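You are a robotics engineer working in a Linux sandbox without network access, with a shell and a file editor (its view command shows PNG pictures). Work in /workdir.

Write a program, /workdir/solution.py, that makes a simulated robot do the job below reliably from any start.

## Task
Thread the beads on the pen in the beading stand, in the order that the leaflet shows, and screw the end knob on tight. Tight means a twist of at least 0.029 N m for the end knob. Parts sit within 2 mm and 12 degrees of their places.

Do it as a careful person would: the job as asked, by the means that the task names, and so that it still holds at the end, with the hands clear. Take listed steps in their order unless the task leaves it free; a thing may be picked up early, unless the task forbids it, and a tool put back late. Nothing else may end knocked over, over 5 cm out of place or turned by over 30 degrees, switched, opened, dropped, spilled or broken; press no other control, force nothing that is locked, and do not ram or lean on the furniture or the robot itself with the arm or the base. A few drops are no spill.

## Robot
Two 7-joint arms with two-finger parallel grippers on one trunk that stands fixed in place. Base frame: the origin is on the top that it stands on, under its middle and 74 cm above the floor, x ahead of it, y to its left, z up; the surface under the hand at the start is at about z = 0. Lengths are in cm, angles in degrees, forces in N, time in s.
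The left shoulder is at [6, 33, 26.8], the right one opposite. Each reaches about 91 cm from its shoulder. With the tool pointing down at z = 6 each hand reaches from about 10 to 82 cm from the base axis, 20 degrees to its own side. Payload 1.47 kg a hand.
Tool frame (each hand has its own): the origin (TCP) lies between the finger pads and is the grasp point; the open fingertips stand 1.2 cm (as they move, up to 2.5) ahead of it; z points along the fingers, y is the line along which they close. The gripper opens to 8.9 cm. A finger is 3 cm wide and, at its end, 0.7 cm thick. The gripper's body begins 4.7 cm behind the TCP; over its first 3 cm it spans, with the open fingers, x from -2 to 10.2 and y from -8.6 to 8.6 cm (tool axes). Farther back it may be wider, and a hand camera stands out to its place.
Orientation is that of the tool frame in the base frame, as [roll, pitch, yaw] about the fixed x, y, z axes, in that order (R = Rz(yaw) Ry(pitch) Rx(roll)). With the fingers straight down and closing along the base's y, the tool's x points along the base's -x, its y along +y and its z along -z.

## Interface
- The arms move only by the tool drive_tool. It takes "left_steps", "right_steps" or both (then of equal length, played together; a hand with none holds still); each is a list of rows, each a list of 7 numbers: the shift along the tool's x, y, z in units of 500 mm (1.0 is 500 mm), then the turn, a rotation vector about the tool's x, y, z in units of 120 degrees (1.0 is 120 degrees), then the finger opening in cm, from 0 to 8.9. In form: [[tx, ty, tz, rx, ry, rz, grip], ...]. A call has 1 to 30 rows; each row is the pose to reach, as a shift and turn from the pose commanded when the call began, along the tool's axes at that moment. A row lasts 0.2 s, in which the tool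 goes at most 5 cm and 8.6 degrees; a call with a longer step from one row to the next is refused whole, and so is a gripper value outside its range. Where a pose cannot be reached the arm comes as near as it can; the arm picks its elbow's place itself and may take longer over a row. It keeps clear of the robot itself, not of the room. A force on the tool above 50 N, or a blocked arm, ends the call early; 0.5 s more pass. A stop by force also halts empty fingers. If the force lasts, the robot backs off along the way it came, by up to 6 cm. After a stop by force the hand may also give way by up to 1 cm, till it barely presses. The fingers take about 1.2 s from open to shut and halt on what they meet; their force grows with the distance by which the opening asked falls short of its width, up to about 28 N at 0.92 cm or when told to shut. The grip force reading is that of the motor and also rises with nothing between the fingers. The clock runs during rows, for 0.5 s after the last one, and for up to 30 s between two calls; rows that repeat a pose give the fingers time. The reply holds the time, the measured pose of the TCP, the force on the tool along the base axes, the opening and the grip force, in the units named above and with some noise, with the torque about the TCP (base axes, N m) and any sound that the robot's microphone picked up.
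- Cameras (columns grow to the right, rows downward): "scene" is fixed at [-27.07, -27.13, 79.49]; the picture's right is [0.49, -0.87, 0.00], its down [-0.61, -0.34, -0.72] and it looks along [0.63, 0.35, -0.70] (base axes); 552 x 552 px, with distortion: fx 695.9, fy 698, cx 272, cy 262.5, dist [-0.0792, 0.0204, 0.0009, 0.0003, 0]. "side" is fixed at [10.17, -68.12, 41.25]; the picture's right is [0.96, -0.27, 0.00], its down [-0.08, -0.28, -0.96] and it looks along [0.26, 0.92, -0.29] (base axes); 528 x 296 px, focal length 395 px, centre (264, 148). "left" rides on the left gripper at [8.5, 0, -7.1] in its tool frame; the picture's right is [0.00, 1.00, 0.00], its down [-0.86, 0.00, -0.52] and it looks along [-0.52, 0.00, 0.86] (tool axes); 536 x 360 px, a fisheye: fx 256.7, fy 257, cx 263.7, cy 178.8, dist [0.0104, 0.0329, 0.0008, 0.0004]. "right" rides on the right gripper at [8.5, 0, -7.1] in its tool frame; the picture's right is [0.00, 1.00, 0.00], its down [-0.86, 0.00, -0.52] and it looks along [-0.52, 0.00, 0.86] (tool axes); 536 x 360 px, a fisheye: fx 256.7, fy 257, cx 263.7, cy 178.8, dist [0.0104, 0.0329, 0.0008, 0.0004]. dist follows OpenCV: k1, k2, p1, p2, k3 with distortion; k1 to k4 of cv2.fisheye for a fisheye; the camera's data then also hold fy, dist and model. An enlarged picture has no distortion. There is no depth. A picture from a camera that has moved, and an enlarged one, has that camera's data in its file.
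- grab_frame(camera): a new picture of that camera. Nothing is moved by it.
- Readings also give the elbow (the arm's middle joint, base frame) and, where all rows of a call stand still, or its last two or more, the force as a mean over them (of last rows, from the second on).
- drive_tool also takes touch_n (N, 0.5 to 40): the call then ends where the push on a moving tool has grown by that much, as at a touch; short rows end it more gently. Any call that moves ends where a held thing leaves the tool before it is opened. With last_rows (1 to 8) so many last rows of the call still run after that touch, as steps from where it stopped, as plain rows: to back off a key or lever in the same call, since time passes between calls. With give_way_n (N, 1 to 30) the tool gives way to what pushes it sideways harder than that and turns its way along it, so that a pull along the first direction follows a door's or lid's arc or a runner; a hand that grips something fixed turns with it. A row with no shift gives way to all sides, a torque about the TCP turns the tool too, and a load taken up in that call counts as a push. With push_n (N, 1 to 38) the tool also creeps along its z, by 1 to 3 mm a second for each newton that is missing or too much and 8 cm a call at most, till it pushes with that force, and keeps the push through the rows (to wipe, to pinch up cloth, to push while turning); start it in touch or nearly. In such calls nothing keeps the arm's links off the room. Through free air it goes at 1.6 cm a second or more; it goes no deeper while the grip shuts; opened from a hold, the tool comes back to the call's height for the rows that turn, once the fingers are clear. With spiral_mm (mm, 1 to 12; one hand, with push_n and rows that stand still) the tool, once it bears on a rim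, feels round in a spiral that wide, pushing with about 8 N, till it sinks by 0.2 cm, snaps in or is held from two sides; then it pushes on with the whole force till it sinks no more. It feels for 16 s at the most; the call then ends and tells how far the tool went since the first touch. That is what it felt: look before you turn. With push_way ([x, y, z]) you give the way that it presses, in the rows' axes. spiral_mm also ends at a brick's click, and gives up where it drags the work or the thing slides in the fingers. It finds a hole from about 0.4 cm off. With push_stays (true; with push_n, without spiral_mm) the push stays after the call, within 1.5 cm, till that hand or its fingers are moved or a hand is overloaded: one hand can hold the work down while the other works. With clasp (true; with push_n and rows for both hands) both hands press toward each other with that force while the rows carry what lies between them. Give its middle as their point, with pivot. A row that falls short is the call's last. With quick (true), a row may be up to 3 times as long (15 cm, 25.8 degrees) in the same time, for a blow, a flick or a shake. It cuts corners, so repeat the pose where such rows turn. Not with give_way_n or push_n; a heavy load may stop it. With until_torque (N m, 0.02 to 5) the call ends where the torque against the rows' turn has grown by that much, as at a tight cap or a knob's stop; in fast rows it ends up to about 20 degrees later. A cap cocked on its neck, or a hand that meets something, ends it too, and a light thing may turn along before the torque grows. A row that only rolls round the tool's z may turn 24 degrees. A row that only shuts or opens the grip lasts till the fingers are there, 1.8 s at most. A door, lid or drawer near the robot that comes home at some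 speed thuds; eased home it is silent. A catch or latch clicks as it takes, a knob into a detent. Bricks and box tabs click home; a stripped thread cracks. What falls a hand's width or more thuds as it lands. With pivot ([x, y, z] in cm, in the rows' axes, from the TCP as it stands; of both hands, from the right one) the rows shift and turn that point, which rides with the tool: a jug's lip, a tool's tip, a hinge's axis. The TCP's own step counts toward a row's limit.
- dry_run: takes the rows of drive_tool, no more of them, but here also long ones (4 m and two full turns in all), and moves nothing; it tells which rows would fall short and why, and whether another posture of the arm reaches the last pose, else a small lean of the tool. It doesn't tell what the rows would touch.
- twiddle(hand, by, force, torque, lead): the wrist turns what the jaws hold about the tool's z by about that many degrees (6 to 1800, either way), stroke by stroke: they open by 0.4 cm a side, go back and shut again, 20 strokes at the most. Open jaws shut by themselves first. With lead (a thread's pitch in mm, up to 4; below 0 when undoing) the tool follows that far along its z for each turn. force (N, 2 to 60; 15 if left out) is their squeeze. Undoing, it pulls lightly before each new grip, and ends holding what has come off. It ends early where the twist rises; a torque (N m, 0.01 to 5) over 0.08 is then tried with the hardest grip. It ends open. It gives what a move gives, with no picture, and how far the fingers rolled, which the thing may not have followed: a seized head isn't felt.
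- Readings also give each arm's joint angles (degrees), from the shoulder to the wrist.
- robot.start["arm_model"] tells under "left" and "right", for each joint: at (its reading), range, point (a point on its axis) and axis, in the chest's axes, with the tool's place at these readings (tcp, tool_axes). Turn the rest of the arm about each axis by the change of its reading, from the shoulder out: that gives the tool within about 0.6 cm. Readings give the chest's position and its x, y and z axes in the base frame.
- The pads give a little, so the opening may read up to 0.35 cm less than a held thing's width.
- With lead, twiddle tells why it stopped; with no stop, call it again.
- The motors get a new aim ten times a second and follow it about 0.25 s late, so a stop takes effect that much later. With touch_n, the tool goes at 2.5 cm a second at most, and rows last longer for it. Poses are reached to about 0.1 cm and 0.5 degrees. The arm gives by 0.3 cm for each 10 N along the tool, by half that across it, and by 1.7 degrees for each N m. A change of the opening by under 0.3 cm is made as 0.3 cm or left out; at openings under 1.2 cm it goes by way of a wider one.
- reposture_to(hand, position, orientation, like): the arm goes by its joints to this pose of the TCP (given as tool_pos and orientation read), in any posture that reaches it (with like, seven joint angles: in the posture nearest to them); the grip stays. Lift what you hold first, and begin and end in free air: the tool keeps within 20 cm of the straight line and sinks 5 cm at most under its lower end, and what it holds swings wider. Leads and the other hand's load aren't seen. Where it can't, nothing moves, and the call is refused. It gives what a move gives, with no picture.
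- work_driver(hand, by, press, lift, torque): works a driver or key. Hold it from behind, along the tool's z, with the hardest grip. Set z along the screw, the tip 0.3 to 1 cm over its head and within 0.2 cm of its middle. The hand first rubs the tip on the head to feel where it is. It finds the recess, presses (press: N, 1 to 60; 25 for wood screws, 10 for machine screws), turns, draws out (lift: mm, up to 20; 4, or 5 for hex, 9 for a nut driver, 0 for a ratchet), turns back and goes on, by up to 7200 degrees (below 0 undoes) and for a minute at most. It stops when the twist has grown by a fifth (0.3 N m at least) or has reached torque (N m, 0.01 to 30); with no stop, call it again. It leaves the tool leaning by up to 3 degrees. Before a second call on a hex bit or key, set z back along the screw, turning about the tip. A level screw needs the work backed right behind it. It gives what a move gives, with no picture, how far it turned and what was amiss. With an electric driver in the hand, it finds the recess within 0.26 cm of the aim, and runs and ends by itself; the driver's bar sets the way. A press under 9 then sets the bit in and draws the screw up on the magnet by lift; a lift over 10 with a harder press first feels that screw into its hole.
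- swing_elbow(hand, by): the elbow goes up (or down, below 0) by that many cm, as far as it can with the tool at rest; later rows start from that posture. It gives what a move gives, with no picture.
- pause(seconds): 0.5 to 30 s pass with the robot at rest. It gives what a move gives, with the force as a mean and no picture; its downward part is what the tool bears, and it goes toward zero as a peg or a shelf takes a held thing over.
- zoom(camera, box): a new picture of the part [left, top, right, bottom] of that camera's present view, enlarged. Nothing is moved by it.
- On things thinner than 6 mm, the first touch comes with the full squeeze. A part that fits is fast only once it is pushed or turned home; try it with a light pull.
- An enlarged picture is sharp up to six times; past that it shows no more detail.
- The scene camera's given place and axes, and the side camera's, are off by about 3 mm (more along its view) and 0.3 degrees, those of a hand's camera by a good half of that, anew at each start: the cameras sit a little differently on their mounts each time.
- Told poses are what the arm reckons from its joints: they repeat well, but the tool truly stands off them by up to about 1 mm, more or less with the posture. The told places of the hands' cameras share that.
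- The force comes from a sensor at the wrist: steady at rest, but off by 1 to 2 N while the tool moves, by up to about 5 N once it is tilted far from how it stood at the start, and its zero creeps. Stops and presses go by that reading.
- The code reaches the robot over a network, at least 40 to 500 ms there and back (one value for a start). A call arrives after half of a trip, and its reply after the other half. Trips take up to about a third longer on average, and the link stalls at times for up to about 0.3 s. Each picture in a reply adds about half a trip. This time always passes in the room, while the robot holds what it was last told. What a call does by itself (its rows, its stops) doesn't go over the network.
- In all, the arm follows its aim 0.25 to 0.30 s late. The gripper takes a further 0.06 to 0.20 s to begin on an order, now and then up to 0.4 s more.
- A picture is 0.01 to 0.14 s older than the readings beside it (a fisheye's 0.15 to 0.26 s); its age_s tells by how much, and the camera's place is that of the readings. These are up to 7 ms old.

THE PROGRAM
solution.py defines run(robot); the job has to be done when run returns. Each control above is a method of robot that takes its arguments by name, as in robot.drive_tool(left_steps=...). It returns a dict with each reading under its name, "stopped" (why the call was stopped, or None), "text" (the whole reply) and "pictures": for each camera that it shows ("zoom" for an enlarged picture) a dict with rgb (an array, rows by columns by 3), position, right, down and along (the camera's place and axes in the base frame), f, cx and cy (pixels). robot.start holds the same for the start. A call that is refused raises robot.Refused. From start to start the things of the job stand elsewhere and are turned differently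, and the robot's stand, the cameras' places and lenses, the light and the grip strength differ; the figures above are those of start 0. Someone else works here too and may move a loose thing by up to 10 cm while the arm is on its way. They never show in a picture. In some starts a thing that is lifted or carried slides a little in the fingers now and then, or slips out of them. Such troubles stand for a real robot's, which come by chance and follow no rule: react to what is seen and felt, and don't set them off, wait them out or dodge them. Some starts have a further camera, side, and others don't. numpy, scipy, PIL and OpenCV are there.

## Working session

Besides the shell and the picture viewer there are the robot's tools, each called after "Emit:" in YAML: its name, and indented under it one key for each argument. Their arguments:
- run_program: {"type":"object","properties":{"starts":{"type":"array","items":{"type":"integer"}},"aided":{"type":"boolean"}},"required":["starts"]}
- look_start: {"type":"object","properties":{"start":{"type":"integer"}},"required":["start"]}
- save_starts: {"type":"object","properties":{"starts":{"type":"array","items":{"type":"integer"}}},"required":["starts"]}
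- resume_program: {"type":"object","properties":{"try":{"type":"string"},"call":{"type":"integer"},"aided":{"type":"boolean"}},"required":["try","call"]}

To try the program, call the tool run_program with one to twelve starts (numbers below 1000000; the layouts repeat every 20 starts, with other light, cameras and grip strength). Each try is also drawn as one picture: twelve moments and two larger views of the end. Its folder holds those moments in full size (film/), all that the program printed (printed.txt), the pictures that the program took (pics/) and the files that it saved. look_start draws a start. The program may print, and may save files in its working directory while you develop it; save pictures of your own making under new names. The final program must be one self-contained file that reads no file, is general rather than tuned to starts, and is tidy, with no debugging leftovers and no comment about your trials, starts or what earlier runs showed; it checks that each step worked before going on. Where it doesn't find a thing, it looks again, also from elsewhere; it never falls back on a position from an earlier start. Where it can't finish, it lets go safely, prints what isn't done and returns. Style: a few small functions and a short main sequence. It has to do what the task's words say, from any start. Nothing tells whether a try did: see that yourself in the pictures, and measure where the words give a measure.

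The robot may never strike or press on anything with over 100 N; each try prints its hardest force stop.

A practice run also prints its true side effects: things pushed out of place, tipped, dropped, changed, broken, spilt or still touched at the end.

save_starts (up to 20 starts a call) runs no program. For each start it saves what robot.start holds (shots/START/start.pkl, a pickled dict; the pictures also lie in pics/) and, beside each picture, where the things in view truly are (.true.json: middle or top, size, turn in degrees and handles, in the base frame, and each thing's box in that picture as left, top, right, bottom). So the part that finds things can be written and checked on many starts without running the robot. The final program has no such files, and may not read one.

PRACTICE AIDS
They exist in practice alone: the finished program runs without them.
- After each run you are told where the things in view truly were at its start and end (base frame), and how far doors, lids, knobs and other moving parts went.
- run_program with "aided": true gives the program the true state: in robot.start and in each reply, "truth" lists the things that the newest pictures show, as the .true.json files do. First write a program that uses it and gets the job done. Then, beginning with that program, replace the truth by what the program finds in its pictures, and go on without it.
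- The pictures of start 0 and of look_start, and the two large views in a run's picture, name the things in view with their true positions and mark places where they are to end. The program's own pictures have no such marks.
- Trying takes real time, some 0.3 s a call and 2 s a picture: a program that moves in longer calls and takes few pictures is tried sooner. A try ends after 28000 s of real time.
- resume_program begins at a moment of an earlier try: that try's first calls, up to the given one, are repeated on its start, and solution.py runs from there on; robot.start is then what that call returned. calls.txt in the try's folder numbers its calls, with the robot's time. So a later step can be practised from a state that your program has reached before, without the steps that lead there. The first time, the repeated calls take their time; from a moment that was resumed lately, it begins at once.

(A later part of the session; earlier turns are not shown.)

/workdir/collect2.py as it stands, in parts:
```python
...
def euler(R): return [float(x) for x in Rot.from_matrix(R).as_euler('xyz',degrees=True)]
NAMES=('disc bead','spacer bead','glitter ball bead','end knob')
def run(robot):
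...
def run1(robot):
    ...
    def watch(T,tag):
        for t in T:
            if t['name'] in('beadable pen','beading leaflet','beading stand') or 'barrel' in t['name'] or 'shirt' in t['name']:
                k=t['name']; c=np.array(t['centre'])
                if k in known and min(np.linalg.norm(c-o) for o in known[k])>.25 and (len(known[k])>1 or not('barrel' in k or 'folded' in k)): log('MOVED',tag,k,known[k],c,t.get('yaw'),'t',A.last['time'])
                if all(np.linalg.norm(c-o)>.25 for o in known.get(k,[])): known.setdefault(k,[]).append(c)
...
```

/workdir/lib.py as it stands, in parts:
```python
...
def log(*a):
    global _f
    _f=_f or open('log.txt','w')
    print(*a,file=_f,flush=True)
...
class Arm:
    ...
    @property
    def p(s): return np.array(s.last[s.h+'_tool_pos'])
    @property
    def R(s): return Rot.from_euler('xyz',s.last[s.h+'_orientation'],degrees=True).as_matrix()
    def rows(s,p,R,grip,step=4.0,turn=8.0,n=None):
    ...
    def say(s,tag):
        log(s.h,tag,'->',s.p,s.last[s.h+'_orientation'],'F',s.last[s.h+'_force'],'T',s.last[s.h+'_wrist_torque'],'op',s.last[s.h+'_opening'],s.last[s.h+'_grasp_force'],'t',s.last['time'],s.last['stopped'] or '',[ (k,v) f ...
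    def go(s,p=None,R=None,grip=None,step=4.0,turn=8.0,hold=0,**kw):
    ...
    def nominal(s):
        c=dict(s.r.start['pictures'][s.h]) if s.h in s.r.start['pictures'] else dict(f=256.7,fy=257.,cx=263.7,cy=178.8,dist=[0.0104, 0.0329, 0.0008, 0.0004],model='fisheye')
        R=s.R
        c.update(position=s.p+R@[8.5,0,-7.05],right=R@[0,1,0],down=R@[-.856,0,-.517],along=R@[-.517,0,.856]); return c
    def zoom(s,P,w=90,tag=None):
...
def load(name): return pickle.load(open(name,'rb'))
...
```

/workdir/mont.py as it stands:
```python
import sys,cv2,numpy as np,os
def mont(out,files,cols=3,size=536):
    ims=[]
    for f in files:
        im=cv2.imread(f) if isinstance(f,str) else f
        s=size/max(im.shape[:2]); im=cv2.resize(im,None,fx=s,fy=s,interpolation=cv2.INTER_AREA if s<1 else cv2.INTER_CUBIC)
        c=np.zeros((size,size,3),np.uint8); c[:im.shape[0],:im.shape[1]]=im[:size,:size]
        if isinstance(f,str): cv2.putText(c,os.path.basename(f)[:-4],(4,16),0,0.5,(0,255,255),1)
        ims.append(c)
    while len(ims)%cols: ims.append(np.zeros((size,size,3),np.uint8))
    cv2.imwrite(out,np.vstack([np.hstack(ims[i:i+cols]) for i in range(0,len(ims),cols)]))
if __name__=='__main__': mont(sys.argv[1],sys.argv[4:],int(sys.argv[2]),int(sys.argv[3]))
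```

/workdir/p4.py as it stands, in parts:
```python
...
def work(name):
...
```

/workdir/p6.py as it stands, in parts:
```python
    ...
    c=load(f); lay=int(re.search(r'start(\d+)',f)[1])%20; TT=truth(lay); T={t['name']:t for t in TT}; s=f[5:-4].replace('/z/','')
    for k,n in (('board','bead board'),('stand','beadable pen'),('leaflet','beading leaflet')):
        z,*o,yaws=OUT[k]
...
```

```bash
cd /workdir && cat > sol.py <<'EOF'
"""Threads the beads on the pen in the leaflet's order and screws the end knob on tight.

Lengths are in cm and angles in degrees, in the base frame. The tool points down, and its yaw is the
direction in which the hand camera stands out from it.
"""
from collections import namedtuple

import cv2
import numpy as np
from numpy.linalg import norm
from scipy.optimize import linear_sum_assignment
from scipy.spatial.transform import Rotation

X, Y, Z = np.eye(3)

Shape = namedtuple("Shape", "width height profile")
Part = namedtuple("Part", "name shape hue saturation")
Outline = namedtuple("Outline", "name z length width radius back yaws")
Sighting = namedtuple("Sighting", "score yaw place")


def mirrored(*half):
    return tuple((radius, sign * z) for radius, z in half for sign in (1, -1))


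# The kit. A profile lists (radius, height over the middle) of a body that is round about z.
DISC = Shape(1.5, 0.75, mirrored((0.74, 0.14), (0.73, 0.265), (0.675, 0.34)))
SPACER = Shape(1.2, 0.5, mirrored((0.585, 0.115), (0.575, 0.19), (0.545, 0.235)))
BALL = Shape(2.0, 1.78, mirrored((0.985, 0.12), (0.968, 0.38), (0.864, 0.62), (0.697, 0.8), (0.493, 0.88)))
CAP = Shape(1.25, 1.4, ((0.606, -0.7), (0.61, 0.18), (0.59, 0.4), (0.477, 0.58), (0.14, 0.7)))
BARREL = Shape(1.1, 1.3, mirrored((0.545, 0.45), (0.47, 0.63)))
ROD = Shape(0.24, 1.2, ((0.117, -1.2), (0.117, -0.1), (0.04, 0)))
BEADS = [Part("green disc", DISC, 133, 0.5), Part("blue disc", DISC, -137, 0.5),
         Part("purple disc", DISC, -97, 0.5), Part("red disc", DISC, -2, 0.55),
         Part("pink ball", BALL, -22, 0.4)] + 4 * [Part("gold spacer", SPACER, 38, 0.5)]
KNOB = Part("end knob", CAP, 0, 0)
BOARD = Outline("bead board", 0.8, 13, 5, 0, np.inf, range(0, 180, 3))
STAND = Outline("beading stand", 0.8, 0, 0, 4.6, np.inf, [0])
LEAFLET = Outline("leaflet", 0, 21, 1.5, 0, 1, range(-135, -44, 3))
PEGS = [(along, across) for along in np.linspace(-10.5, 10.5, 6) for across in (-2.3, 2.3)]
PEG_TOP, COLLAR_TOP, ROD_TIP = 2.2, 9.35, 17.0

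# The robot. Fixtures are (x, y, radius); the footprint is the hand's outline in the tool's x and y.
FINGERTIPS, TRAVEL = 2.5, 24
FIXTURES = [(2, 0, 7), (6, 33, 8), (6, -33, 8)]
FOOTPRINT = np.array([(10.2, 2.5), (10.2, -2.5), (6, 0), (0, 8), (0, -8), (0, 4), (0, -4), (-3, 0)])
VIEWS = [(35, 4, 41, 0), (31, -6, 40, -30), (30, 12, 42, 25), (42, 2, 44, 0)]
TIGHT = 0.04


class Unfinished(Exception):
    """A step of the job could not be done."""


def heading(yaw):
    return np.array([np.cos(np.radians(yaw)), np.sin(np.radians(yaw)), 0])


def bearing(way):
    return np.degrees(np.arctan2(way[1], way[0]))


def wrap(angle):
    return (angle + 180) % 360 - 180


def level(place, z):
    return np.array([place[0], place[1], z])


def pointing(yaw, pitch):
    return Rotation.from_euler("xyz", [180, pitch, yaw], degrees=True)


# ---------------------------------------------------------------- pictures

def project(picture, points):
    """Pixels of points in a fisheye picture or an enlarged one."""
    axes = np.array([picture["right"], picture["down"], picture["along"]])
    seen = (points - picture["position"]) @ axes.T
    if picture.get("model") == "fisheye":
        off_axis = np.hypot(seen[..., 0], seen[..., 1]) + 1e-9
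        angle = np.arctan2(off_axis, seen[..., 2])
        scale = angle * np.polyval([*picture["dist"][::-1], 1], angle ** 2) / off_axis
    else:
        scale = 1 / np.maximum(seen[..., 2], 1e-3)
    focal = picture["f"], picture.get("fy", picture["f"])
    return (seen[..., :2] * scale[..., None] * focal + (picture["cx"], picture["cy"])).astype(np.float32)


def flatten(picture, centre, half, scale, across=X, up=Y):
    """A square of a plane as seen from straight on, at scale pixels per cm, and the pixels' places."""
    steps = np.arange(-half * scale, half * scale + 1) / scale
    points = centre + steps[:, None, None] * across + steps[:, None] * up
    image = cv2.remap(picture["rgb"], project(picture, points), None, cv2.INTER_LINEAR)
    return image.astype(np.float32), points


def colour(rgb):
    """Hue and saturation as the angle and length of a complex number."""
    return rgb @ np.exp(2j * np.pi * np.arange(3) / 3) / (rgb.max(-1) + 1e-3)


def colour_error(picture, centre, part):
    """How far the colour at centre, taken against the grey around it, is from the part's."""
    spot, around = (np.median(flatten(picture, centre, half, 12)[0], (0, 1)) for half in (0.5, 2))
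    return abs(colour(spot / (around + 1)) - part.saturation * np.exp(1j * np.radians(part.hue)))


def silhouette(picture, centre, shape):
    """Evenly spread points on the shape's outline as the camera sees it, and their normals there."""
    circle = np.array([heading(angle) for angle in range(0, 360, 3)])
    surface = np.vstack([radius * circle + z * Z for radius, z in shape.profile])
    pixels = project(picture, centre + surface)
    hull = cv2.convexHull(pixels, returnPoints=False)[:, 0]
    hull = np.r_[hull, hull[0]]
    length = np.r_[0, np.cumsum(norm(np.diff(pixels[hull], axis=0), axis=1))]
    even = np.linspace(0, length[-1], 90, endpoint=False)
    points = np.array([np.interp(even, length, axis) for axis in surface[hull].T]).T
    pixels = project(picture, centre + points)
    tangents = np.roll(pixels, 1, 0) - np.roll(pixels, -1, 0)
    return points, tangents[:, ::-1] * (1, -1) / (norm(tangents, axis=1, keepdims=True) + 1e-6)


def edge_scores(picture, centres, shape, blur):
    """For each centre, how well edges in the picture follow the shape's outline (1 at best)."""
    image = cv2.GaussianBlur(picture["rgb"].astype(np.float32), (0, 0), blur)
    points, normals = silhouette(picture, centres.mean(0), shape)
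    pixels = project(picture, centres[:, None] + points)
    gx, gy = (cv2.remap(np.gradient(image, axis=axis), pixels, None, cv2.INTER_LINEAR) for axis in (1, 0))
    nx, ny = normals.T[:, :, None].astype(np.float32)
    across, along = norm(gx * nx + gy * ny, axis=2), norm(gx * ny - gy * nx, axis=2)
    return ((across - along) / (across + along + 3)).mean(1)


def fit_shape(pictures, shape, guess, reach):
    """The score and the place of the shape's best fit within reach (x, y, z) of a guess."""
    centre = guess
    for step, blur in ((0.06, 2.5), (0.02, 1.5), (0.008, 1.2)):
        axes = [np.arange(-int(r / step), int(r / step) + 1) * step for r in reach]
        centres = centre + np.stack(np.meshgrid(*axes), -1).reshape(-1, 3)
        scores = np.mean([edge_scores(picture, centres, shape, blur) for picture in pictures], 0)
        centre, reach = centres[scores.argmax()], np.minimum(reach, 3 * step)
    return scores.max(), centre


def match_outline(picture, outline, scale=3):
    """Where the outline best parts something that isn't green from the green table around it."""
    image, points = flatten(picture, np.array([32, 3, outline.z]), 45, scale)
    seen = image.any(2) & (points[..., 0] > 3)
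    green = cv2.GaussianBlur(np.log(image + 8) @ np.float32([-0.5, 1, -0.5]), (0, 0), 0.7)
    green -= np.percentile(green[seen], 70)
    table = np.float32(np.interp(green, [-0.36, -0.24, -0.11, -0.03], [0, -0.5, -0.5, 0.5]) * seen)
    size = int((outline.length + outline.radius + 2) * scale)
    steps = np.arange(-size, size + 1) / scale
    sightings = []
    for yaw in outline.yaws:
        cos, sin, _ = heading(yaw)
        u, v = steps[:, None] * cos + steps * sin, steps * cos - steps[:, None] * sin
        box = np.maximum(abs(u) - outline.length, abs(v) - outline.width)
        outside = np.hypot(u, v) - outline.radius if outline.radius else box
        kernel = np.clip(outside * scale, -1, 1) * (abs(outside) < 1.3) * (v < outline.back)
        kernel /= np.where(kernel > 0, kernel[kernel > 0].sum(), -kernel[kernel < 0].sum())
        scores = cv2.filter2D(table, -1, np.float32(kernel), borderType=cv2.BORDER_CONSTANT)
        best = np.unravel_index(scores.argmax(), scores.shape)
        sightings.append(Sighting(scores[best], yaw, points[best]))
    return max(sightings, key=lambda sighting: sighting.score)


def icon_colours(picture, leaflet, scale=6):
    """Colours of the part icons in the leaflet's steps 2 to 10, which stand in rows of five."""
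    across, back = heading(leaflet.yaw), heading(leaflet.yaw + 90)
    up = 0.5 * back + 0.866 * Z
    image, _ = flatten(picture, leaflet.place - 1.5 * back + 22 * up, 30, scale, across, up)
    image = cv2.GaussianBlur(image, (0, 0), 0.25 * scale)
    paper = cv2.morphologyEx(image, cv2.MORPH_CLOSE, np.ones((4 * scale + 1,) * 2))
    colours = colour(image / (paper + 1))
    strength = np.float32(abs(colours) * (image / (paper + 1)).max(2))
    steps = np.arange(1, len(BEADS) + 1)
    grid = np.int32(scale * (30 + np.c_[7.97 * (steps % 5) - 12.8, 4.5 - 8.85 * (steps // 5)]))
    shifts = np.mgrid[-7 * scale:7 * scale, -2 * scale:2 * scale].reshape(2, -1).T
    nearby = cv2.dilate(strength, np.ones((scale + 1,) * 2))
    grid += max(shifts, key=lambda shift: np.log(nearby[tuple((grid + shift).T)] + 0.02).sum())
    cells = [np.s_[u - scale:u + scale, v - scale:v + scale] for u, v in grid]
    return np.array([colours[cell].flat[strength[cell].argmax()] for cell in cells])


# ---------------------------------------------------------------- the arm

class Arm:
    def __init__(self, robot, hand):
        self.robot, self.hand = robot, hand
        self.side = 1 if hand == "left" else -1
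        self.shoulder = np.array([6, 33 * self.side, 0])
        self.yaw, self.grip, self.camera_error = 180, 8.9, np.zeros(3)
        self.mount = self.frame(), self.place, self.turn

    def read(self, name):
        return np.array(self.reading[f"{self.hand}_{name}"])

    @property
    def place(self):
        return self.read("tool_pos")

    @property
    def turn(self):
        return Rotation.from_euler("xyz", self.read("orientation"), degrees=True)

    @property
    def pose(self):
        _, pitch, yaw = self.read("orientation")
        return np.r_[self.place, self.yaw + wrap(yaw - self.yaw), pitch]

    def rows(self, poses):
        back = self.turn.inv()
        return [[*back.apply(pose[:3] - self.place) / 50,
                 *(back * pointing(*pose[3:])).as_rotvec(degrees=True) / 120, self.grip] for pose in poses]

    def steps(self, rows):
        return {f"{self.hand}_steps": np.array(rows, float).tolist()}

    def drive(self, rows, **guard):
        self.reading = self.robot.drive_tool(**self.steps(rows), **guard)

    @staticmethod
    def line(start, goal, shift, turn):
        count = int(max(norm((goal - start)[:3]) / shift, norm((goal - start)[3:]) / turn)) + 1
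        return list(np.linspace(start, goal, count + 1)[1:])

    def reaches(self, *goals):
        """Whether the tool can go through these poses (x, y, z, yaw, pitch)."""
        poses = [self.pose]
        for goal in goals:
            poses += self.line(poses[-1], np.array(goal), 30, 60)
        return "every row is in reach" in self.robot.dry_run(**self.steps(self.rows(poses[1:])))["text"]

    def move(self, place, yaw=None, pitch=0, step=4, **guard):
        """Goes straight to a pose and tells whether the tool got there."""
        goal = np.r_[place, self.yaw if yaw is None else yaw, pitch]
        for _ in range(4):
            poses = self.line(self.pose, goal, step, 8)
            self.drive(self.rows((poses + [goal])[:21]), **guard)
            self.yaw = poses[:21][-1][3]
            if len(poses) <= 21 or self.reading["stopped"]:
                break
        return norm(self.pose[:3] - place) < 0.3 and abs(self.pose[3] - goal[3]) < 3

    def rise(self, z=TRAVEL):
        for _ in range(3):
            if self.place[2] > z - 0.3 or self.move(level(self.place, z)):
                return
        raise Unfinished("the hand could not be raised")

    def reposture(self, place, yaw, like):
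        self.reading = self.robot.reposture_to(hand=self.hand, position=place, orientation=[180, 0, yaw], like=like)
        self.yaw = yaw

    def park(self):
        self.rise(42)
        self.reposture([25, 58 * self.side, 44], 0, [30, -50, -40, 104, -32, 114, -13])

    def get_ready(self):
        """Takes a posture that leaves the wrist room to turn both ways over the work."""
        self.rise(42)
        place = [30, 8 * self.side, 42]
        swing = float(-self.side * bearing(place - self.shoulder))
        self.reposture(place, 0, [swing, -30, 0, 110, 0, 90, swing])

    def set_grip(self, opening):
        self.grip = opening
        self.drive([[0, 0, 0, 0, 0, 0, opening]])

    def holds(self, shape):
        return abs(self.read("opening") - shape.width + 0.02) < 0.13

    def twist(self):
        """The mean torque about the vertical at rest."""
        torques = []
        for _ in range(5):
            self.reading = self.robot.pause(seconds=0.5)
            torques.append(self.read("wrist_torque")[2])
        return np.mean(torques)

    def corrected(self, picture):
        return {**picture, "position": picture["position"] - self.turn.apply(self.camera_error)}

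    def frame(self):
        self.reading = self.robot.grab_frame(camera=self.hand)
        return self.corrected(self.reading["pictures"][self.hand])

    def zoom(self, point, half):
        """An enlarged picture that reaches half pixels of the hand's camera to each side of a point."""
        picture, place, turn = self.mount
        pixel = project(picture, place + (turn * self.turn.inv()).apply(point - self.place))
        u, v = np.clip(pixel, half, np.array(picture["rgb"].shape[1::-1]) - half - 1).astype(int).tolist()
        self.reading = self.robot.zoom(camera=self.hand, box=[u - half, v - half, u + half, v + half])
        return self.corrected(self.reading["pictures"]["zoom"])


# ---------------------------------------------------------------- finding things

def survey(arm, scene, attempt=0):
    """Finds the board, the stand and the leaflet anew; each attempt begins at another viewpoint."""
    missing = [BOARD, STAND, LEAFLET]
    arm.rise()
    for *place, yaw in np.roll(VIEWS, -attempt, 0):
        arm.move(place, yaw)
        picture = arm.frame()
        for outline in list(missing):
            sighting = match_outline(picture, outline)
            if sighting.score > (0.45 if outline is LEAFLET else 0.55):
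                scene[outline] = sighting
                missing.remove(outline)
        if not missing:
            return
    raise Unfinished(f"the {missing[0].name} was not found")


def read_leaflet(arm, scene):
    """The beads in the order of the leaflet's steps."""
    for attempt, yaw in enumerate((-150, -165, -135, -120)):
        survey(arm, scene, attempt)
        middle = scene[LEAFLET].place + 9 * heading(scene[LEAFLET].yaw + 90) + 20 * Z
        view = level(middle + 24 * heading(yaw), 41)
        if not (arm.reaches([*view, yaw, 30]) and arm.move(view, yaw, 30)):
            continue
        icons = icon_colours(arm.zoom(middle, 165), scene[LEAFLET])
        errors = abs(wrap(np.angle(icons, deg=True)[:, None] - [bead.hue for bead in BEADS]))
        steps, beads = linear_sum_assignment(errors ** 2)
        if errors[steps, beads].max() < 25 and abs(icons).min() > 0.12:
            return [BEADS[bead] for bead in beads]
    raise Unfinished("the leaflet could not be read")


def peg_places(board):
    return [board.place + u * heading(board.yaw) + v * heading(board.yaw + 90) for u, v in PEGS]


def choose_arm(left, right, scene):
    """The arm that keeps farther from its own base in this work; the other one is parked."""
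    left_room = norm(scene[STAND].place - left.shoulder)
    if left_room > min(norm(peg - right.shoulder) for peg in peg_places(scene[BOARD])):
        return left
    left.move(VIEWS[0][:3], VIEWS[0][3])
    left.park()
    right.get_ready()
    return right


def clearance(place, yaw, scene):
    """The least room, up to 4 cm, between the hand at this pose and the things that stand around."""
    points = place + FOOTPRINT @ [heading(yaw), heading(yaw + 90)]
    posts = FIXTURES + ([(*scene[STAND].place[:2], 2.5)] if place[2] < ROD_TIP - 5 else [])
    room = [norm(points[:, :2] - (x, y), axis=1).min() - radius for x, y, radius in posts]
    before_leaflet = (scene[LEAFLET].place - points) @ heading(scene[LEAFLET].yaw + 90)
    return min(*room, before_leaflet.min() + 0.5 * place[2], 4)


def hover(arm, place, scene, shun=None):
    """Goes over a place at a yaw that lets the hand go straight down to it and up again."""
    outward = bearing(place - arm.shoulder)
    yaws = [outward + turn for turn in range(-105, 106, 15) if shun is None or abs(outward + turn - shun) > 70]
    for yaw in sorted(yaws, key=lambda yaw: abs(yaw - outward) / 100 - clearance(place, yaw, scene)):
        heights = TRAVEL, place[2], place[2] + 2, place[2] + 5, TRAVEL
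        if arm.reaches(*[[*level(place, z), yaw, 0] for z in heights]) and arm.move(level(place, TRAVEL), yaw):
            return True
    return False


def find_tip(arm, scene, shun=None):
    """Goes over the pen and finds the tip of its rod in two pictures taken side by side."""
    for attempt in range(len(VIEWS)):
        guess = level(scene[STAND].place, ROD_TIP)
        if hover(arm, level(guess, 13), scene, shun):
            pictures = []
            for side in (-3, 3):
                arm.move(level(guess, TRAVEL) + side * heading(arm.yaw + 90))
                pictures.append(arm.zoom(guess - Z, 45))
            score, tip = fit_shape(pictures, ROD, guess, (1, 1, 0.5))
            if score > 0.35:
                return tip
        survey(arm, scene, attempt)
    raise Unfinished("the pen's rod was not found")


def calibrate(arm, scene):
    """Learns how the hand's camera is off its told place, by sighting the rod's tip at two yaws."""
    for _ in range(3):
        first, first_turn = find_tip(arm, scene), arm.turn.as_matrix()
        second, second_turn = find_tip(arm, scene, arm.yaw), arm.turn.as_matrix()
        sideways = np.linalg.solve((first_turn - second_turn)[:2, :2], (first - second)[:2])
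        error = np.r_[sideways, ROD_TIP - (first[2] + second[2]) / 2]
        if norm(error) < 0.8:
            arm.camera_error += error
            return
    raise Unfinished("the pen does not stand still")


def likely_places(arm, part, scene):
    """The places on the board that look most like the part."""
    picture = arm.zoom(scene[BOARD].place, 85)
    fits = [fit_shape([picture], part.shape, level(peg, PEG_TOP + part.shape.height / 2), (0.9, 0.9, 0))
            for peg in peg_places(scene[BOARD])]
    fits.sort(key=lambda fit: 2 * colour_error(picture, fit[1], part) - fit[0])
    return [centre for _, centre in fits[:3]]


def inspect(arm, part, guess):
    """The exact place of the part as seen from near by, or None if it isn't the part that lies there."""
    picture = arm.zoom(guess, 45)
    fits = {shape: fit_shape([picture], shape, level(guess, PEG_TOP + shape.height / 2), (0.9, 0.9, 0))
            for shape in (DISC, SPACER, BALL, CAP, BARREL)}
    score, centre = fits[part.shape]
    alike = [other for other in BEADS + [KNOB] if other.shape is part.shape]
    if (score > 0.25 and max(fits, key=lambda shape: fits[shape][0]) is part.shape
            and min(alike, key=lambda other: colour_error(picture, centre, other)) == part):
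        return centre
    return None


# ---------------------------------------------------------------- the job

def grasp_point(part, centre):
    """The TCP's place for a grasp: the fingertips clear the board, and leave the knob's foot free."""
    return level(centre, PEG_TOP + FINGERTIPS + (0.15 if part is KNOB else -0.7))


def pick(arm, part, scene):
    """Takes the part off its peg and returns how far it lies under the TCP."""
    arm.set_grip(part.shape.width + 1.4)
    for attempt in range(len(VIEWS)):
        survey(arm, scene, attempt)
        for guess in likely_places(arm, part, scene):
            if hover(arm, grasp_point(part, guess), scene) and arm.move(level(guess, 9), touch_n=8):
                centre = inspect(arm, part, guess)
                if centre is not None and arm.move(level(centre, 7)) and arm.move(
                        grasp_point(part, centre), step=0.5, touch_n=4):
                    arm.set_grip(0)
                    if arm.holds(part.shape):
                        depth = arm.place[2] - centre[2]
                        arm.move(arm.place + 2 * Z, step=0.5)
                        arm.rise()
                        return depth
                    arm.set_grip(part.shape.width + 1.4)
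            arm.rise()
    raise Unfinished(f"the {part.name} could not be picked up")


def set_on_rod(arm, part, depth, floor, scene):
    """Lowers the held part on the rod by feel, with the TCP down to floor at most; returns the rod's tip."""
    tip = find_tip(arm, scene)
    arm.move(level(tip, 22))
    picture, held = arm.zoom(arm.place - depth * Z, 40), arm.place
    offset = fit_shape([picture], part.shape, held - depth * Z, (0.7, 0.7, 0.7))[1] - held
    for nudge in [0 * X] + [radius * heading(arm.yaw + turn) for radius in (0.15, 0.3) for turn in (0, 180, 90, 270)]:
        if not arm.holds(part.shape):
            return None
        contact = tip - offset + part.shape.height / 2 * Z + nudge
        arm.move(contact + 0.7 * Z, touch_n=4)
        arm.move(level(contact, min(floor, contact[2] - 0.8)), step=0.3, touch_n=2)
        if arm.place[2] < contact[2] - (0.25 if part is KNOB else 0.5):
            return tip
        middle = level(held + offset, held[2] + ROD_TIP + part.shape.height / 2 - arm.place[2])
        offset = fit_shape([picture], part.shape, middle, (0.7, 0.7, 0))[1] - held
        arm.move(arm.place + Z)
    raise Unfinished(f"the {part.name} did not go on the rod")


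def thread(arm, bead, top, scene):
    """Threads a bead on the stack whose top is at that height, and checks that it lies there."""
    for _ in range(3):
        depth = pick(arm, bead, scene)
        tip = set_on_rod(arm, bead, depth, max(ROD_TIP - 3.8, top + FINGERTIPS + 0.1), scene)
        arm.set_grip(3.2)
        arm.rise(ROD_TIP + 4)
        if tip is not None:
            middle = level(tip, top + bead.shape.height / 2)
            if fit_shape([arm.zoom(middle, 45)], bead.shape, middle, (0.4, 0.4, 0.15))[0] > 0.3:
                return
    raise Unfinished(f"the {bead.name} is not on the rod")


def free_yaws(arm, place, scene):
    """The highest and the lowest yaw to which the hand can turn at this place."""
    ends = []
    for step in (15, -15):
        yaw = arm.yaw
        while (abs(yaw - arm.yaw) < 90 and clearance(place, yaw + step, scene) > 0
               and arm.reaches([*place, yaw + step + np.sign(step) * 8, 0])):
            yaw += step
        ends.append(yaw)
    return ends


def screw_down(arm, tip, scene):
    """Turns the knob on the rod clockwise, stroke by stroke, and tells whether it became tight."""
    place = level(tip, ROD_TIP + 2.2)
    arm.set_grip(2.4)
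    arm.move(place)
    high, low = free_yaws(arm, place, scene)
    turned = 0
    while turned < 3000 and high > low:
        arm.move(place, high)
        arm.set_grip(0)
        if not arm.holds(KNOB.shape):
            return False
        arm.drive([[0, 0, 0, 0, 0, turn / 120, 0] for turn in np.arange(10, high - low + 1, 10)], until_torque=TIGHT)
        arm.yaw = (high + low) / 2
        turned += max(high - arm.pose[3], 30)
        twist = arm.twist() if arm.reading["stopped"] else None
        arm.set_grip(2.4)
        if twist is not None and twist - arm.twist() >= TIGHT:
            return True
    return False


def fasten(arm, scene):
    """Screws the end knob on tight."""
    for _ in range(3):
        tip = set_on_rod(arm, KNOB, pick(arm, KNOB, scene), np.inf, scene)
        if tip is not None and screw_down(arm, tip, scene):
            return
    raise Unfinished("the end knob is not tight")


def run(robot):
    arm, right = Arm(robot, "left"), Arm(robot, "right")
    scene, undone = {}, BEADS + [KNOB]
    try:
        right.park()
        arm.get_ready()
        undone = read_leaflet(arm, scene) + [KNOB]
        arm = choose_arm(arm, right, scene)
        arm.set_grip(3.2)
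        calibrate(arm, scene)
        top = COLLAR_TOP
        while undone[0] is not KNOB:
            thread(arm, undone[0], top, scene)
            top += undone.pop(0).shape.height
        fasten(arm, scene)
        print("The beads are threaded and the end knob is tight.")
    except (Unfinished, robot.Refused) as reason:
        print(f"Stopped: {reason}. Not done: {', '.join(part.name for part in undone)}.")
    arm.set_grip(3.2)
    arm.move(level(arm.place, 32))
EOF
cat > t1.py <<'EOF'
from lib import load
import glob,time,re
from sol import *
np.set_printoptions(suppress=True,precision=2,linewidth=220)
for d in sorted(glob.glob('runs/01[4-6]*/z')):
    g=lambda t:load(sorted(glob.glob(f'{d}/*_{t}.pkl'))[0])
    try: c=g('survey'); lz=g('leafz'); bz=g('boardz')
    except IndexError: continue
    t=time.time(); sc={o:match_outline(c,o) for o in (BOARD,STAND,LEAFLET)}; print(d,[round(float(s.score),2) for s in sc.values()],time.time()-t)
    t=time.time(); ic=icon_colours(lz,sc[LEAFLET]); print('  icons',np.angle(ic,deg=True).round(),abs(ic),time.time()-t)
    T=g('board')['truth']
    for part in BEADS[:6]+[KNOB]:
        t=time.time()
        fits=[fit_shape([bz],part.shape,level(peg,PEG_TOP+part.shape.height/2),(.9,.9,0)) for peg in peg_places(sc[BOARD])]
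        r=sorted([(2*colour_error(bz,f[1],part)-f[0],f[0],min(T,key=lambda q:norm(q['centre']-f[1]))['name'][:6]) for f in fits])
        print('  ',part.name,[f'{a:.2f} {b:.2f} {n}' for a,b,n in r[:5]],round(time.time()-t,1))
EOF
python t1.py
```

```text
Traceback (most recent call last):
  File "/workdir/t1.py", line 9, in <module>
    t=time.time(); sc={o:match_outline(c,o) for o in (BOARD,STAND,LEAFLET)}; print(d,[round(float(s.score),2) for s in sc.values()],time.time()-t)
                       ^^^^^^^^^^^^^^^^^^^^
TypeError: unhashable type: 'list'
```

```bash
cd /workdir && sed -i 's/4.6, np.inf, \[0\])/4.6, np.inf, range(1))/' sol.py && python t1.py
```

```text
runs/014_start24/z [0.86, 0.84, 0.82] 0.30883264541625977
  icons [ 145.   34. -132.   33.  -23.   33. -106.   35.   -6.] [0.35 0.38 0.48 0.39 0.48 0.37 0.37 0.4  0.54] 0.03520941734313965
   green disc ['0.40 0.62 disc b', '0.48 0.49 disc b', '0.50 0.51 disc b', '0.51 0.50 end kn', '0.54 0.54 disc b'] 0.4
   blue disc ['0.20 0.54 disc b', '0.23 0.62 disc b', '0.24 0.51 disc b', '0.41 0.49 disc b', '0.46 0.40 barrel'] 0.4
   purple disc ['0.24 0.54 disc b', '0.26 0.68 glitte', '0.26 0.62 disc b', '0.33 0.51 disc b', '0.46 0.40 barrel'] 0.4
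   red disc ['-0.04 0.68 glitte', '0.16 0.45 spacer', '0.20 0.46 spacer', '0.57 0.50 end kn', '0.58 0.62 disc b'] 0.4
   pink ball ['-0.46 0.68 glitte', '-0.01 0.45 disc b', '0.18 0.48 spacer', '0.29 0.45 spacer', '0.32 0.44 spacer'] 0.4
   gold spacer ['0.10 0.62 disc b', '0.16 0.80 barrel', '0.38 0.35 spacer', '0.44 0.54 glitte', '0.48 0.50 end kn'] 0.4
   end knob ['-0.69 0.74 barrel', '-0.40 0.53 barrel', '-0.39 0.41 end kn', '-0.37 0.54 disc b', '-0.29 0.43 spacer'] 0.4
runs/016_start21/z [0.91, 0.79, 0.76] 0.30155014991760254
  icons [ 145.   33. -132.   31.  -24.   34. -109.   34.   -9.] [0.34 0.37 0.49 0.36 0.49 0.37 0.37 0.35 0.46] 0.03128528594970703
   green disc ['-0.54 0.63 disc b', '0.37 0.66 barrel', '0.49 0.56 disc b', '0.61 0.44 barrel', '0.67 0.53 spacer'] 0.4
   blue disc ['-0.50 0.56 disc b', '0.41 0.44 barrel', '0.45 0.56 disc b', '0.47 0.66 barrel', '0.81 0.31 end kn'] 0.4
   purple disc ['0.13 0.56 disc b', '0.42 0.44 barrel', '0.42 0.56 disc b', '0.43 0.66 barrel', '0.43 0.65 glitte'] 0.4
   red disc ['-0.49 0.61 disc b', '-0.17 0.65 glitte', '0.17 0.47 spacer', '0.22 0.41 spacer', '0.27 0.41 spacer'] 0.4
   pink ball ['-0.67 0.73 glitte', '0.08 0.42 disc b', '0.22 0.41 spacer', '0.23 0.45 spacer', '0.28 0.39 spacer'] 0.4
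   gold spacer ['-0.48 0.60 spacer', '-0.42 0.53 spacer', '-0.41 0.51 spacer', '-0.39 0.53 spacer', '0.02 0.85 barrel'] 0.4
   end knob ['-0.63 0.78 barrel', '-0.46 0.61 barrel', '-0.45 0.49 disc b', '-0.25 0.38 end kn', '0.14 0.59 spacer'] 0.4
runs/016_start25/z [0.79, 0.69, 0.68] 0.30995774269104004
  icons [ 132.   41. -131.   40.  -24.   39. -101.   40.   -4.] [0.39 0.46 0.51 0.44 0.49 0.43 0.4  0.44 0.55] 0.029817581176757812
   green disc ['-0.48 0.59 disc b', '0.45 0.59 barrel', '0.67 0.39 barrel', '0.74 0.50 spacer', '0.79 0.26 end kn'] 0.3
   blue disc ['-0.48 0.50 disc b', '0.23 0.51 disc b', '0.37 0.39 barrel', '0.55 0.59 barrel', '0.75 0.26 end kn'] 0.3
   purple disc ['-0.29 0.51 disc b', '0.18 0.50 disc b', '0.41 0.39 barrel', '0.51 0.59 barrel', '0.57 0.61 glitte'] 0.3
   red disc ['-0.61 0.63 disc b', '-0.24 0.61 glitte', '0.23 0.37 spacer', '0.29 0.50 spacer', '0.35 0.43 spacer'] 0.3
   pink ball ['-0.62 0.70 glitte', '-0.18 0.57 disc b', '0.30 0.31 spacer', '0.34 0.43 spacer', '0.36 0.32 spacer'] 0.3
   gold spacer ['-0.40 0.56 spacer', '-0.39 0.57 spacer', '-0.31 0.58 spacer', '-0.17 0.46 spacer', '0.04 0.69 disc b'] 0.3
   end knob ['-0.61 0.74 barrel', '-0.34 0.56 barrel', '-0.25 0.31 end kn', '0.16 0.63 spacer', '0.24 0.57 disc b'] 0.3
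runs/016_start32/z [0.9, 0.72, 0.59] 0.28797221183776855
  icons [ 42.   4. -72.  24. -43.  -7. -17. -89. -57.] [0.02 0.34 0.32 0.11 0.08 0.07 0.05 0.33 0.24] 0.0325167179107666
   green disc ['-0.48 0.62 disc b', '0.40 0.59 barrel', '0.64 0.43 end kn', '0.75 0.28 barrel', '0.76 0.55 spacer'] 0.4
   blue disc ['-0.50 0.55 disc b', '0.17 0.50 disc b', '0.37 0.59 barrel', '0.50 0.28 barrel', '0.60 0.43 end kn'] 0.4
   purple disc ['-0.27 0.50 disc b', '0.09 0.55 disc b', '0.37 0.50 glitte', '0.39 0.59 barrel', '0.55 0.43 end kn'] 0.4
   red disc ['-0.46 0.60 disc b', '0.19 0.55 spacer', '0.20 0.50 glitte', '0.29 0.44 spacer', '0.34 0.39 spacer'] 0.4
   pink ball ['-0.35 0.54 glitte', '0.16 0.32 disc b', '0.32 0.35 spacer', '0.33 0.26 spacer', '0.36 0.34 end kn'] 0.4
   gold spacer ['-0.40 0.60 spacer', '-0.17 0.56 spacer', '-0.15 0.54 spacer', '-0.04 0.41 spacer', '0.21 0.64 disc b'] 0.4
   end knob ['-0.65 0.70 barrel', '-0.30 0.38 end kn', '-0.10 0.27 barrel', '0.13 0.52 spacer', '0.14 0.64 spacer'] 0.4
runs/016_start37/z [0.76, 0.75, 0.62] 0.29731130599975586
  icons [ 136.   38. -132.   38.  -24.   37. -104.   39.   -5.] [0.41 0.45 0.53 0.46 0.49 0.44 0.43 0.45 0.56] 0.031264305114746094
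   green disc ['-0.56 0.62 disc b', '0.41 0.63 barrel', '0.61 0.40 end kn', '0.66 0.38 barrel', '0.70 0.56 disc b'] 0.3
   blue disc ['-0.40 0.56 disc b', '0.16 0.59 disc b', '0.34 0.38 barrel', '0.50 0.63 barrel', '0.54 0.40 end kn'] 0.3
   purple disc ['-0.32 0.59 disc b', '0.23 0.56 disc b', '0.42 0.38 barrel', '0.44 0.58 glitte', '0.45 0.63 barrel'] 0.3
   red disc ['-0.60 0.60 disc b', '-0.05 0.58 glitte', '0.21 0.45 spacer', '0.25 0.51 spacer', '0.31 0.46 spacer'] 0.3
   pink ball ['-0.56 0.62 glitte', '-0.14 0.55 disc b', '0.17 0.38 spacer', '0.18 0.55 spacer', '0.28 0.31 spacer'] 0.3
   gold spacer ['-0.44 0.57 spacer', '-0.40 0.58 spacer', '-0.39 0.56 spacer', '0.03 0.70 disc b', '0.04 0.84 barrel'] 0.3
   end knob ['-0.65 0.76 barrel', '-0.43 0.46 end kn', '-0.29 0.56 barrel', '0.14 0.62 disc b', '0.19 0.51 glitte'] 0.3
```

```bash
cd /workdir && python mont.py v/a.png 3 536 runs/014_start24/z/*_survey.png runs/014_start24/z/*_boardz.png runs/016_start32/z/*_leafz.png runs/016_start32/z/*_survey.png runs/016_start32/z/*_boardz.png runs/016_start21/z/*_boardz.png; grep -n "MOVED\|LOST" runs/01[4-6]*/log.txt | head
```

```text
(no output)
```

View /workdir/v/a.png

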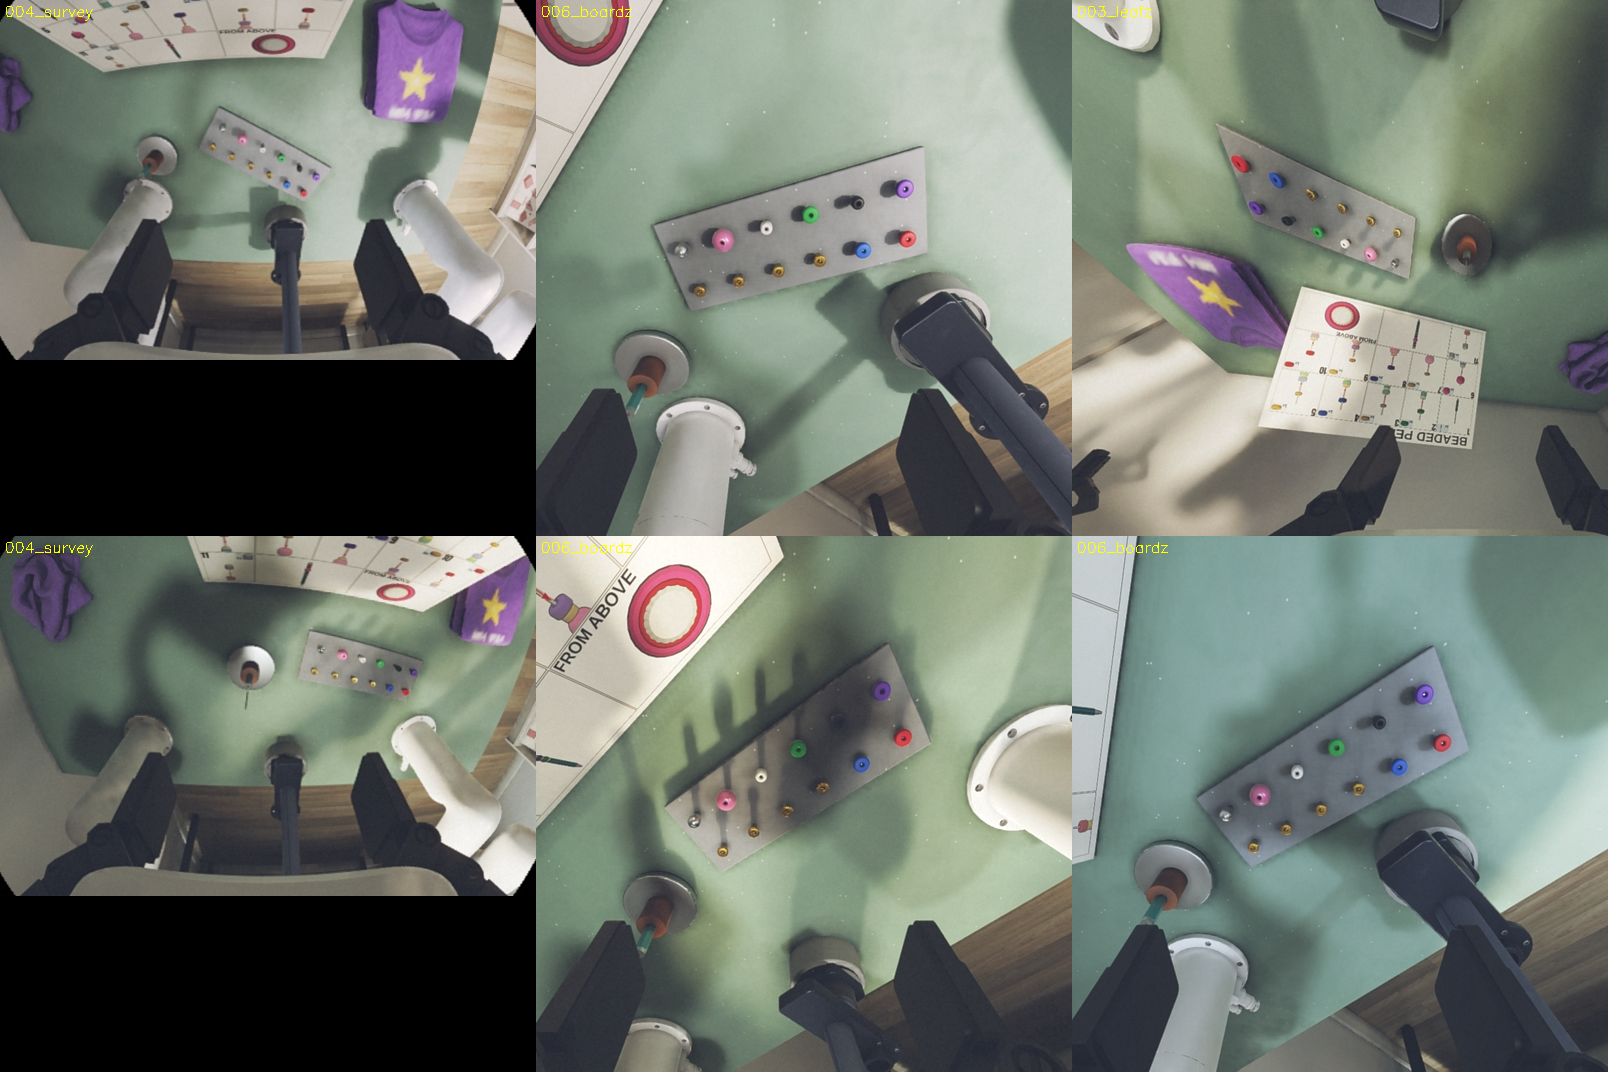

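```bash
cd /workdir && cat > t2.py <<'EOF'
from lib import load
import glob,time,re
from sol import *
np.set_printoptions(suppress=True,precision=2,linewidth=220)
ims=[]
for d in sorted(glob.glob('runs/01[4-6]*/z')):
    g=lambda t:load(sorted(glob.glob(f'{d}/*_{t}.pkl'))[0])
    try: c=g('survey'); lz=g('leafz'); bz=g('boardz')
    except IndexError: continue
    sc={o:match_outline(c,o) for o in (BOARD,STAND,LEAFLET)}
    T={t['name']:t for t in g('board')['truth']+c['truth']+g('leaf')['truth']}
    print(d,[(s.yaw,s.place) for s in sc.values()])
    print('   ',[(T[n]['yaw'],T[n]['centre']) for n in('bead board','beadable pen','beading leaflet') if n in T], [t['centre'] for t in g('board')['truth'] if 'disc' in t['name']])
    leaflet=sc[LEAFLET]
    across, back = heading(leaflet.yaw), heading(leaflet.yaw + 90); up = 0.5 * back + 0.866 * Z
    image, _ = flatten(lz, leaflet.place - 1.5 * back + 22 * up, 30, 6, across, up); ims.append(image[::-1,:,::-1].astype(np.uint8))
    im,_=flatten(bz,level(sc[BOARD].place,2.6),15,12,heading(sc[BOARD].yaw),heading(sc[BOARD].yaw+90)); im=im[:,:,::-1].astype(np.uint8).copy()
    for u,v in PEGS: cv2.circle(im,(int((u+15)*12),int((v+15)*12)),2,(0,255,255),-1)
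    ims.append(im)
from mont import mont
mont('v/a.png',ims,4,400)
EOF
python t2.py
```

```text
runs/014_start24/z [(60, array([17.33,  4.33,  0.8 ])), (0, array([18.33, 27.67,  0.8 ])), (-90, array([38.67, 14.67,  0.  ]))]
    [(-120.0, [17.1, 4.7, 1.3]), (-90.0, [18.0, 27.5, 9.2]), (-90.0, [46.4, 15.6, 13.3])] [[18.0, 1.7, 2.6], [11.9, 0.4, 2.6], [13.8, -5.6, 2.6], [9.8, -3.3, 2.6]]
runs/016_start21/z [(75, array([14.33,  1.33,  0.8 ])), (0, array([18.33, 22.67,  0.8 ])), (-69, array([35.67,  7.33,  0.  ]))]
    [(-104.0, [14.1, 1.3, 1.3]), (-90.0, [18.0, 22.5, 9.2]), (-69.0, [42.7, 11.2, 13.3])] [[15.8, -1.3, 2.6], [10.3, -4.3, 2.6], [13.8, -9.5, 2.6], [9.3, -8.3, 2.6]]
runs/016_start25/z [(75, array([23. ,  5. ,  0.8])), (0, array([18.  , 27.67,  0.8 ])), (-90, array([34.67, 28.67,  0.  ]))]
    [(-104.0, [22.9, 4.8, 1.3]), (-90.0, [18.0, 27.5, 9.2]), (-90.0, [42.7, 28.9, 13.3])] [[24.7, 2.2, 2.6], [19.2, -0.8, 2.6], [22.6, -6.0, 2.6], [18.1, -4.8, 2.6]]
runs/016_start32/z [(81, array([ 23.33, -15.  ,   0.8 ])), (0, array([23.33,  7.67,  0.8 ])), (-99, array([20.67, -7.33,  0.  ]))]
    [(-100.0, [23.3, -15.3, 1.3]), (-90.0, [23.0, 7.5, 9.2]), (-95.0, [47.4, -6.3, 13.3])] [[25.1, -17.8, 2.6], [19.9, -21.1, 2.6], [23.6, -26.0, 2.6], [19.1, -25.2, 2.6]]
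runs/016_start37/z [(75, array([18. , -5. ,  0.8])), (0, array([12.67, 18.  ,  0.8 ])), (-87, array([34.  , 21.67,  0.  ]))]
    [(-105.0, [18.1, -5.1, 1.3]), (-90.0, [13.0, 17.5, 9.2]), (-87.0, [42.0, 19.3, 13.3])] [[19.8, -7.7, 2.6], [14.2, -10.5, 2.6], [17.6, -15.8, 2.6], [13.1, -14.6, 2.6]]
```

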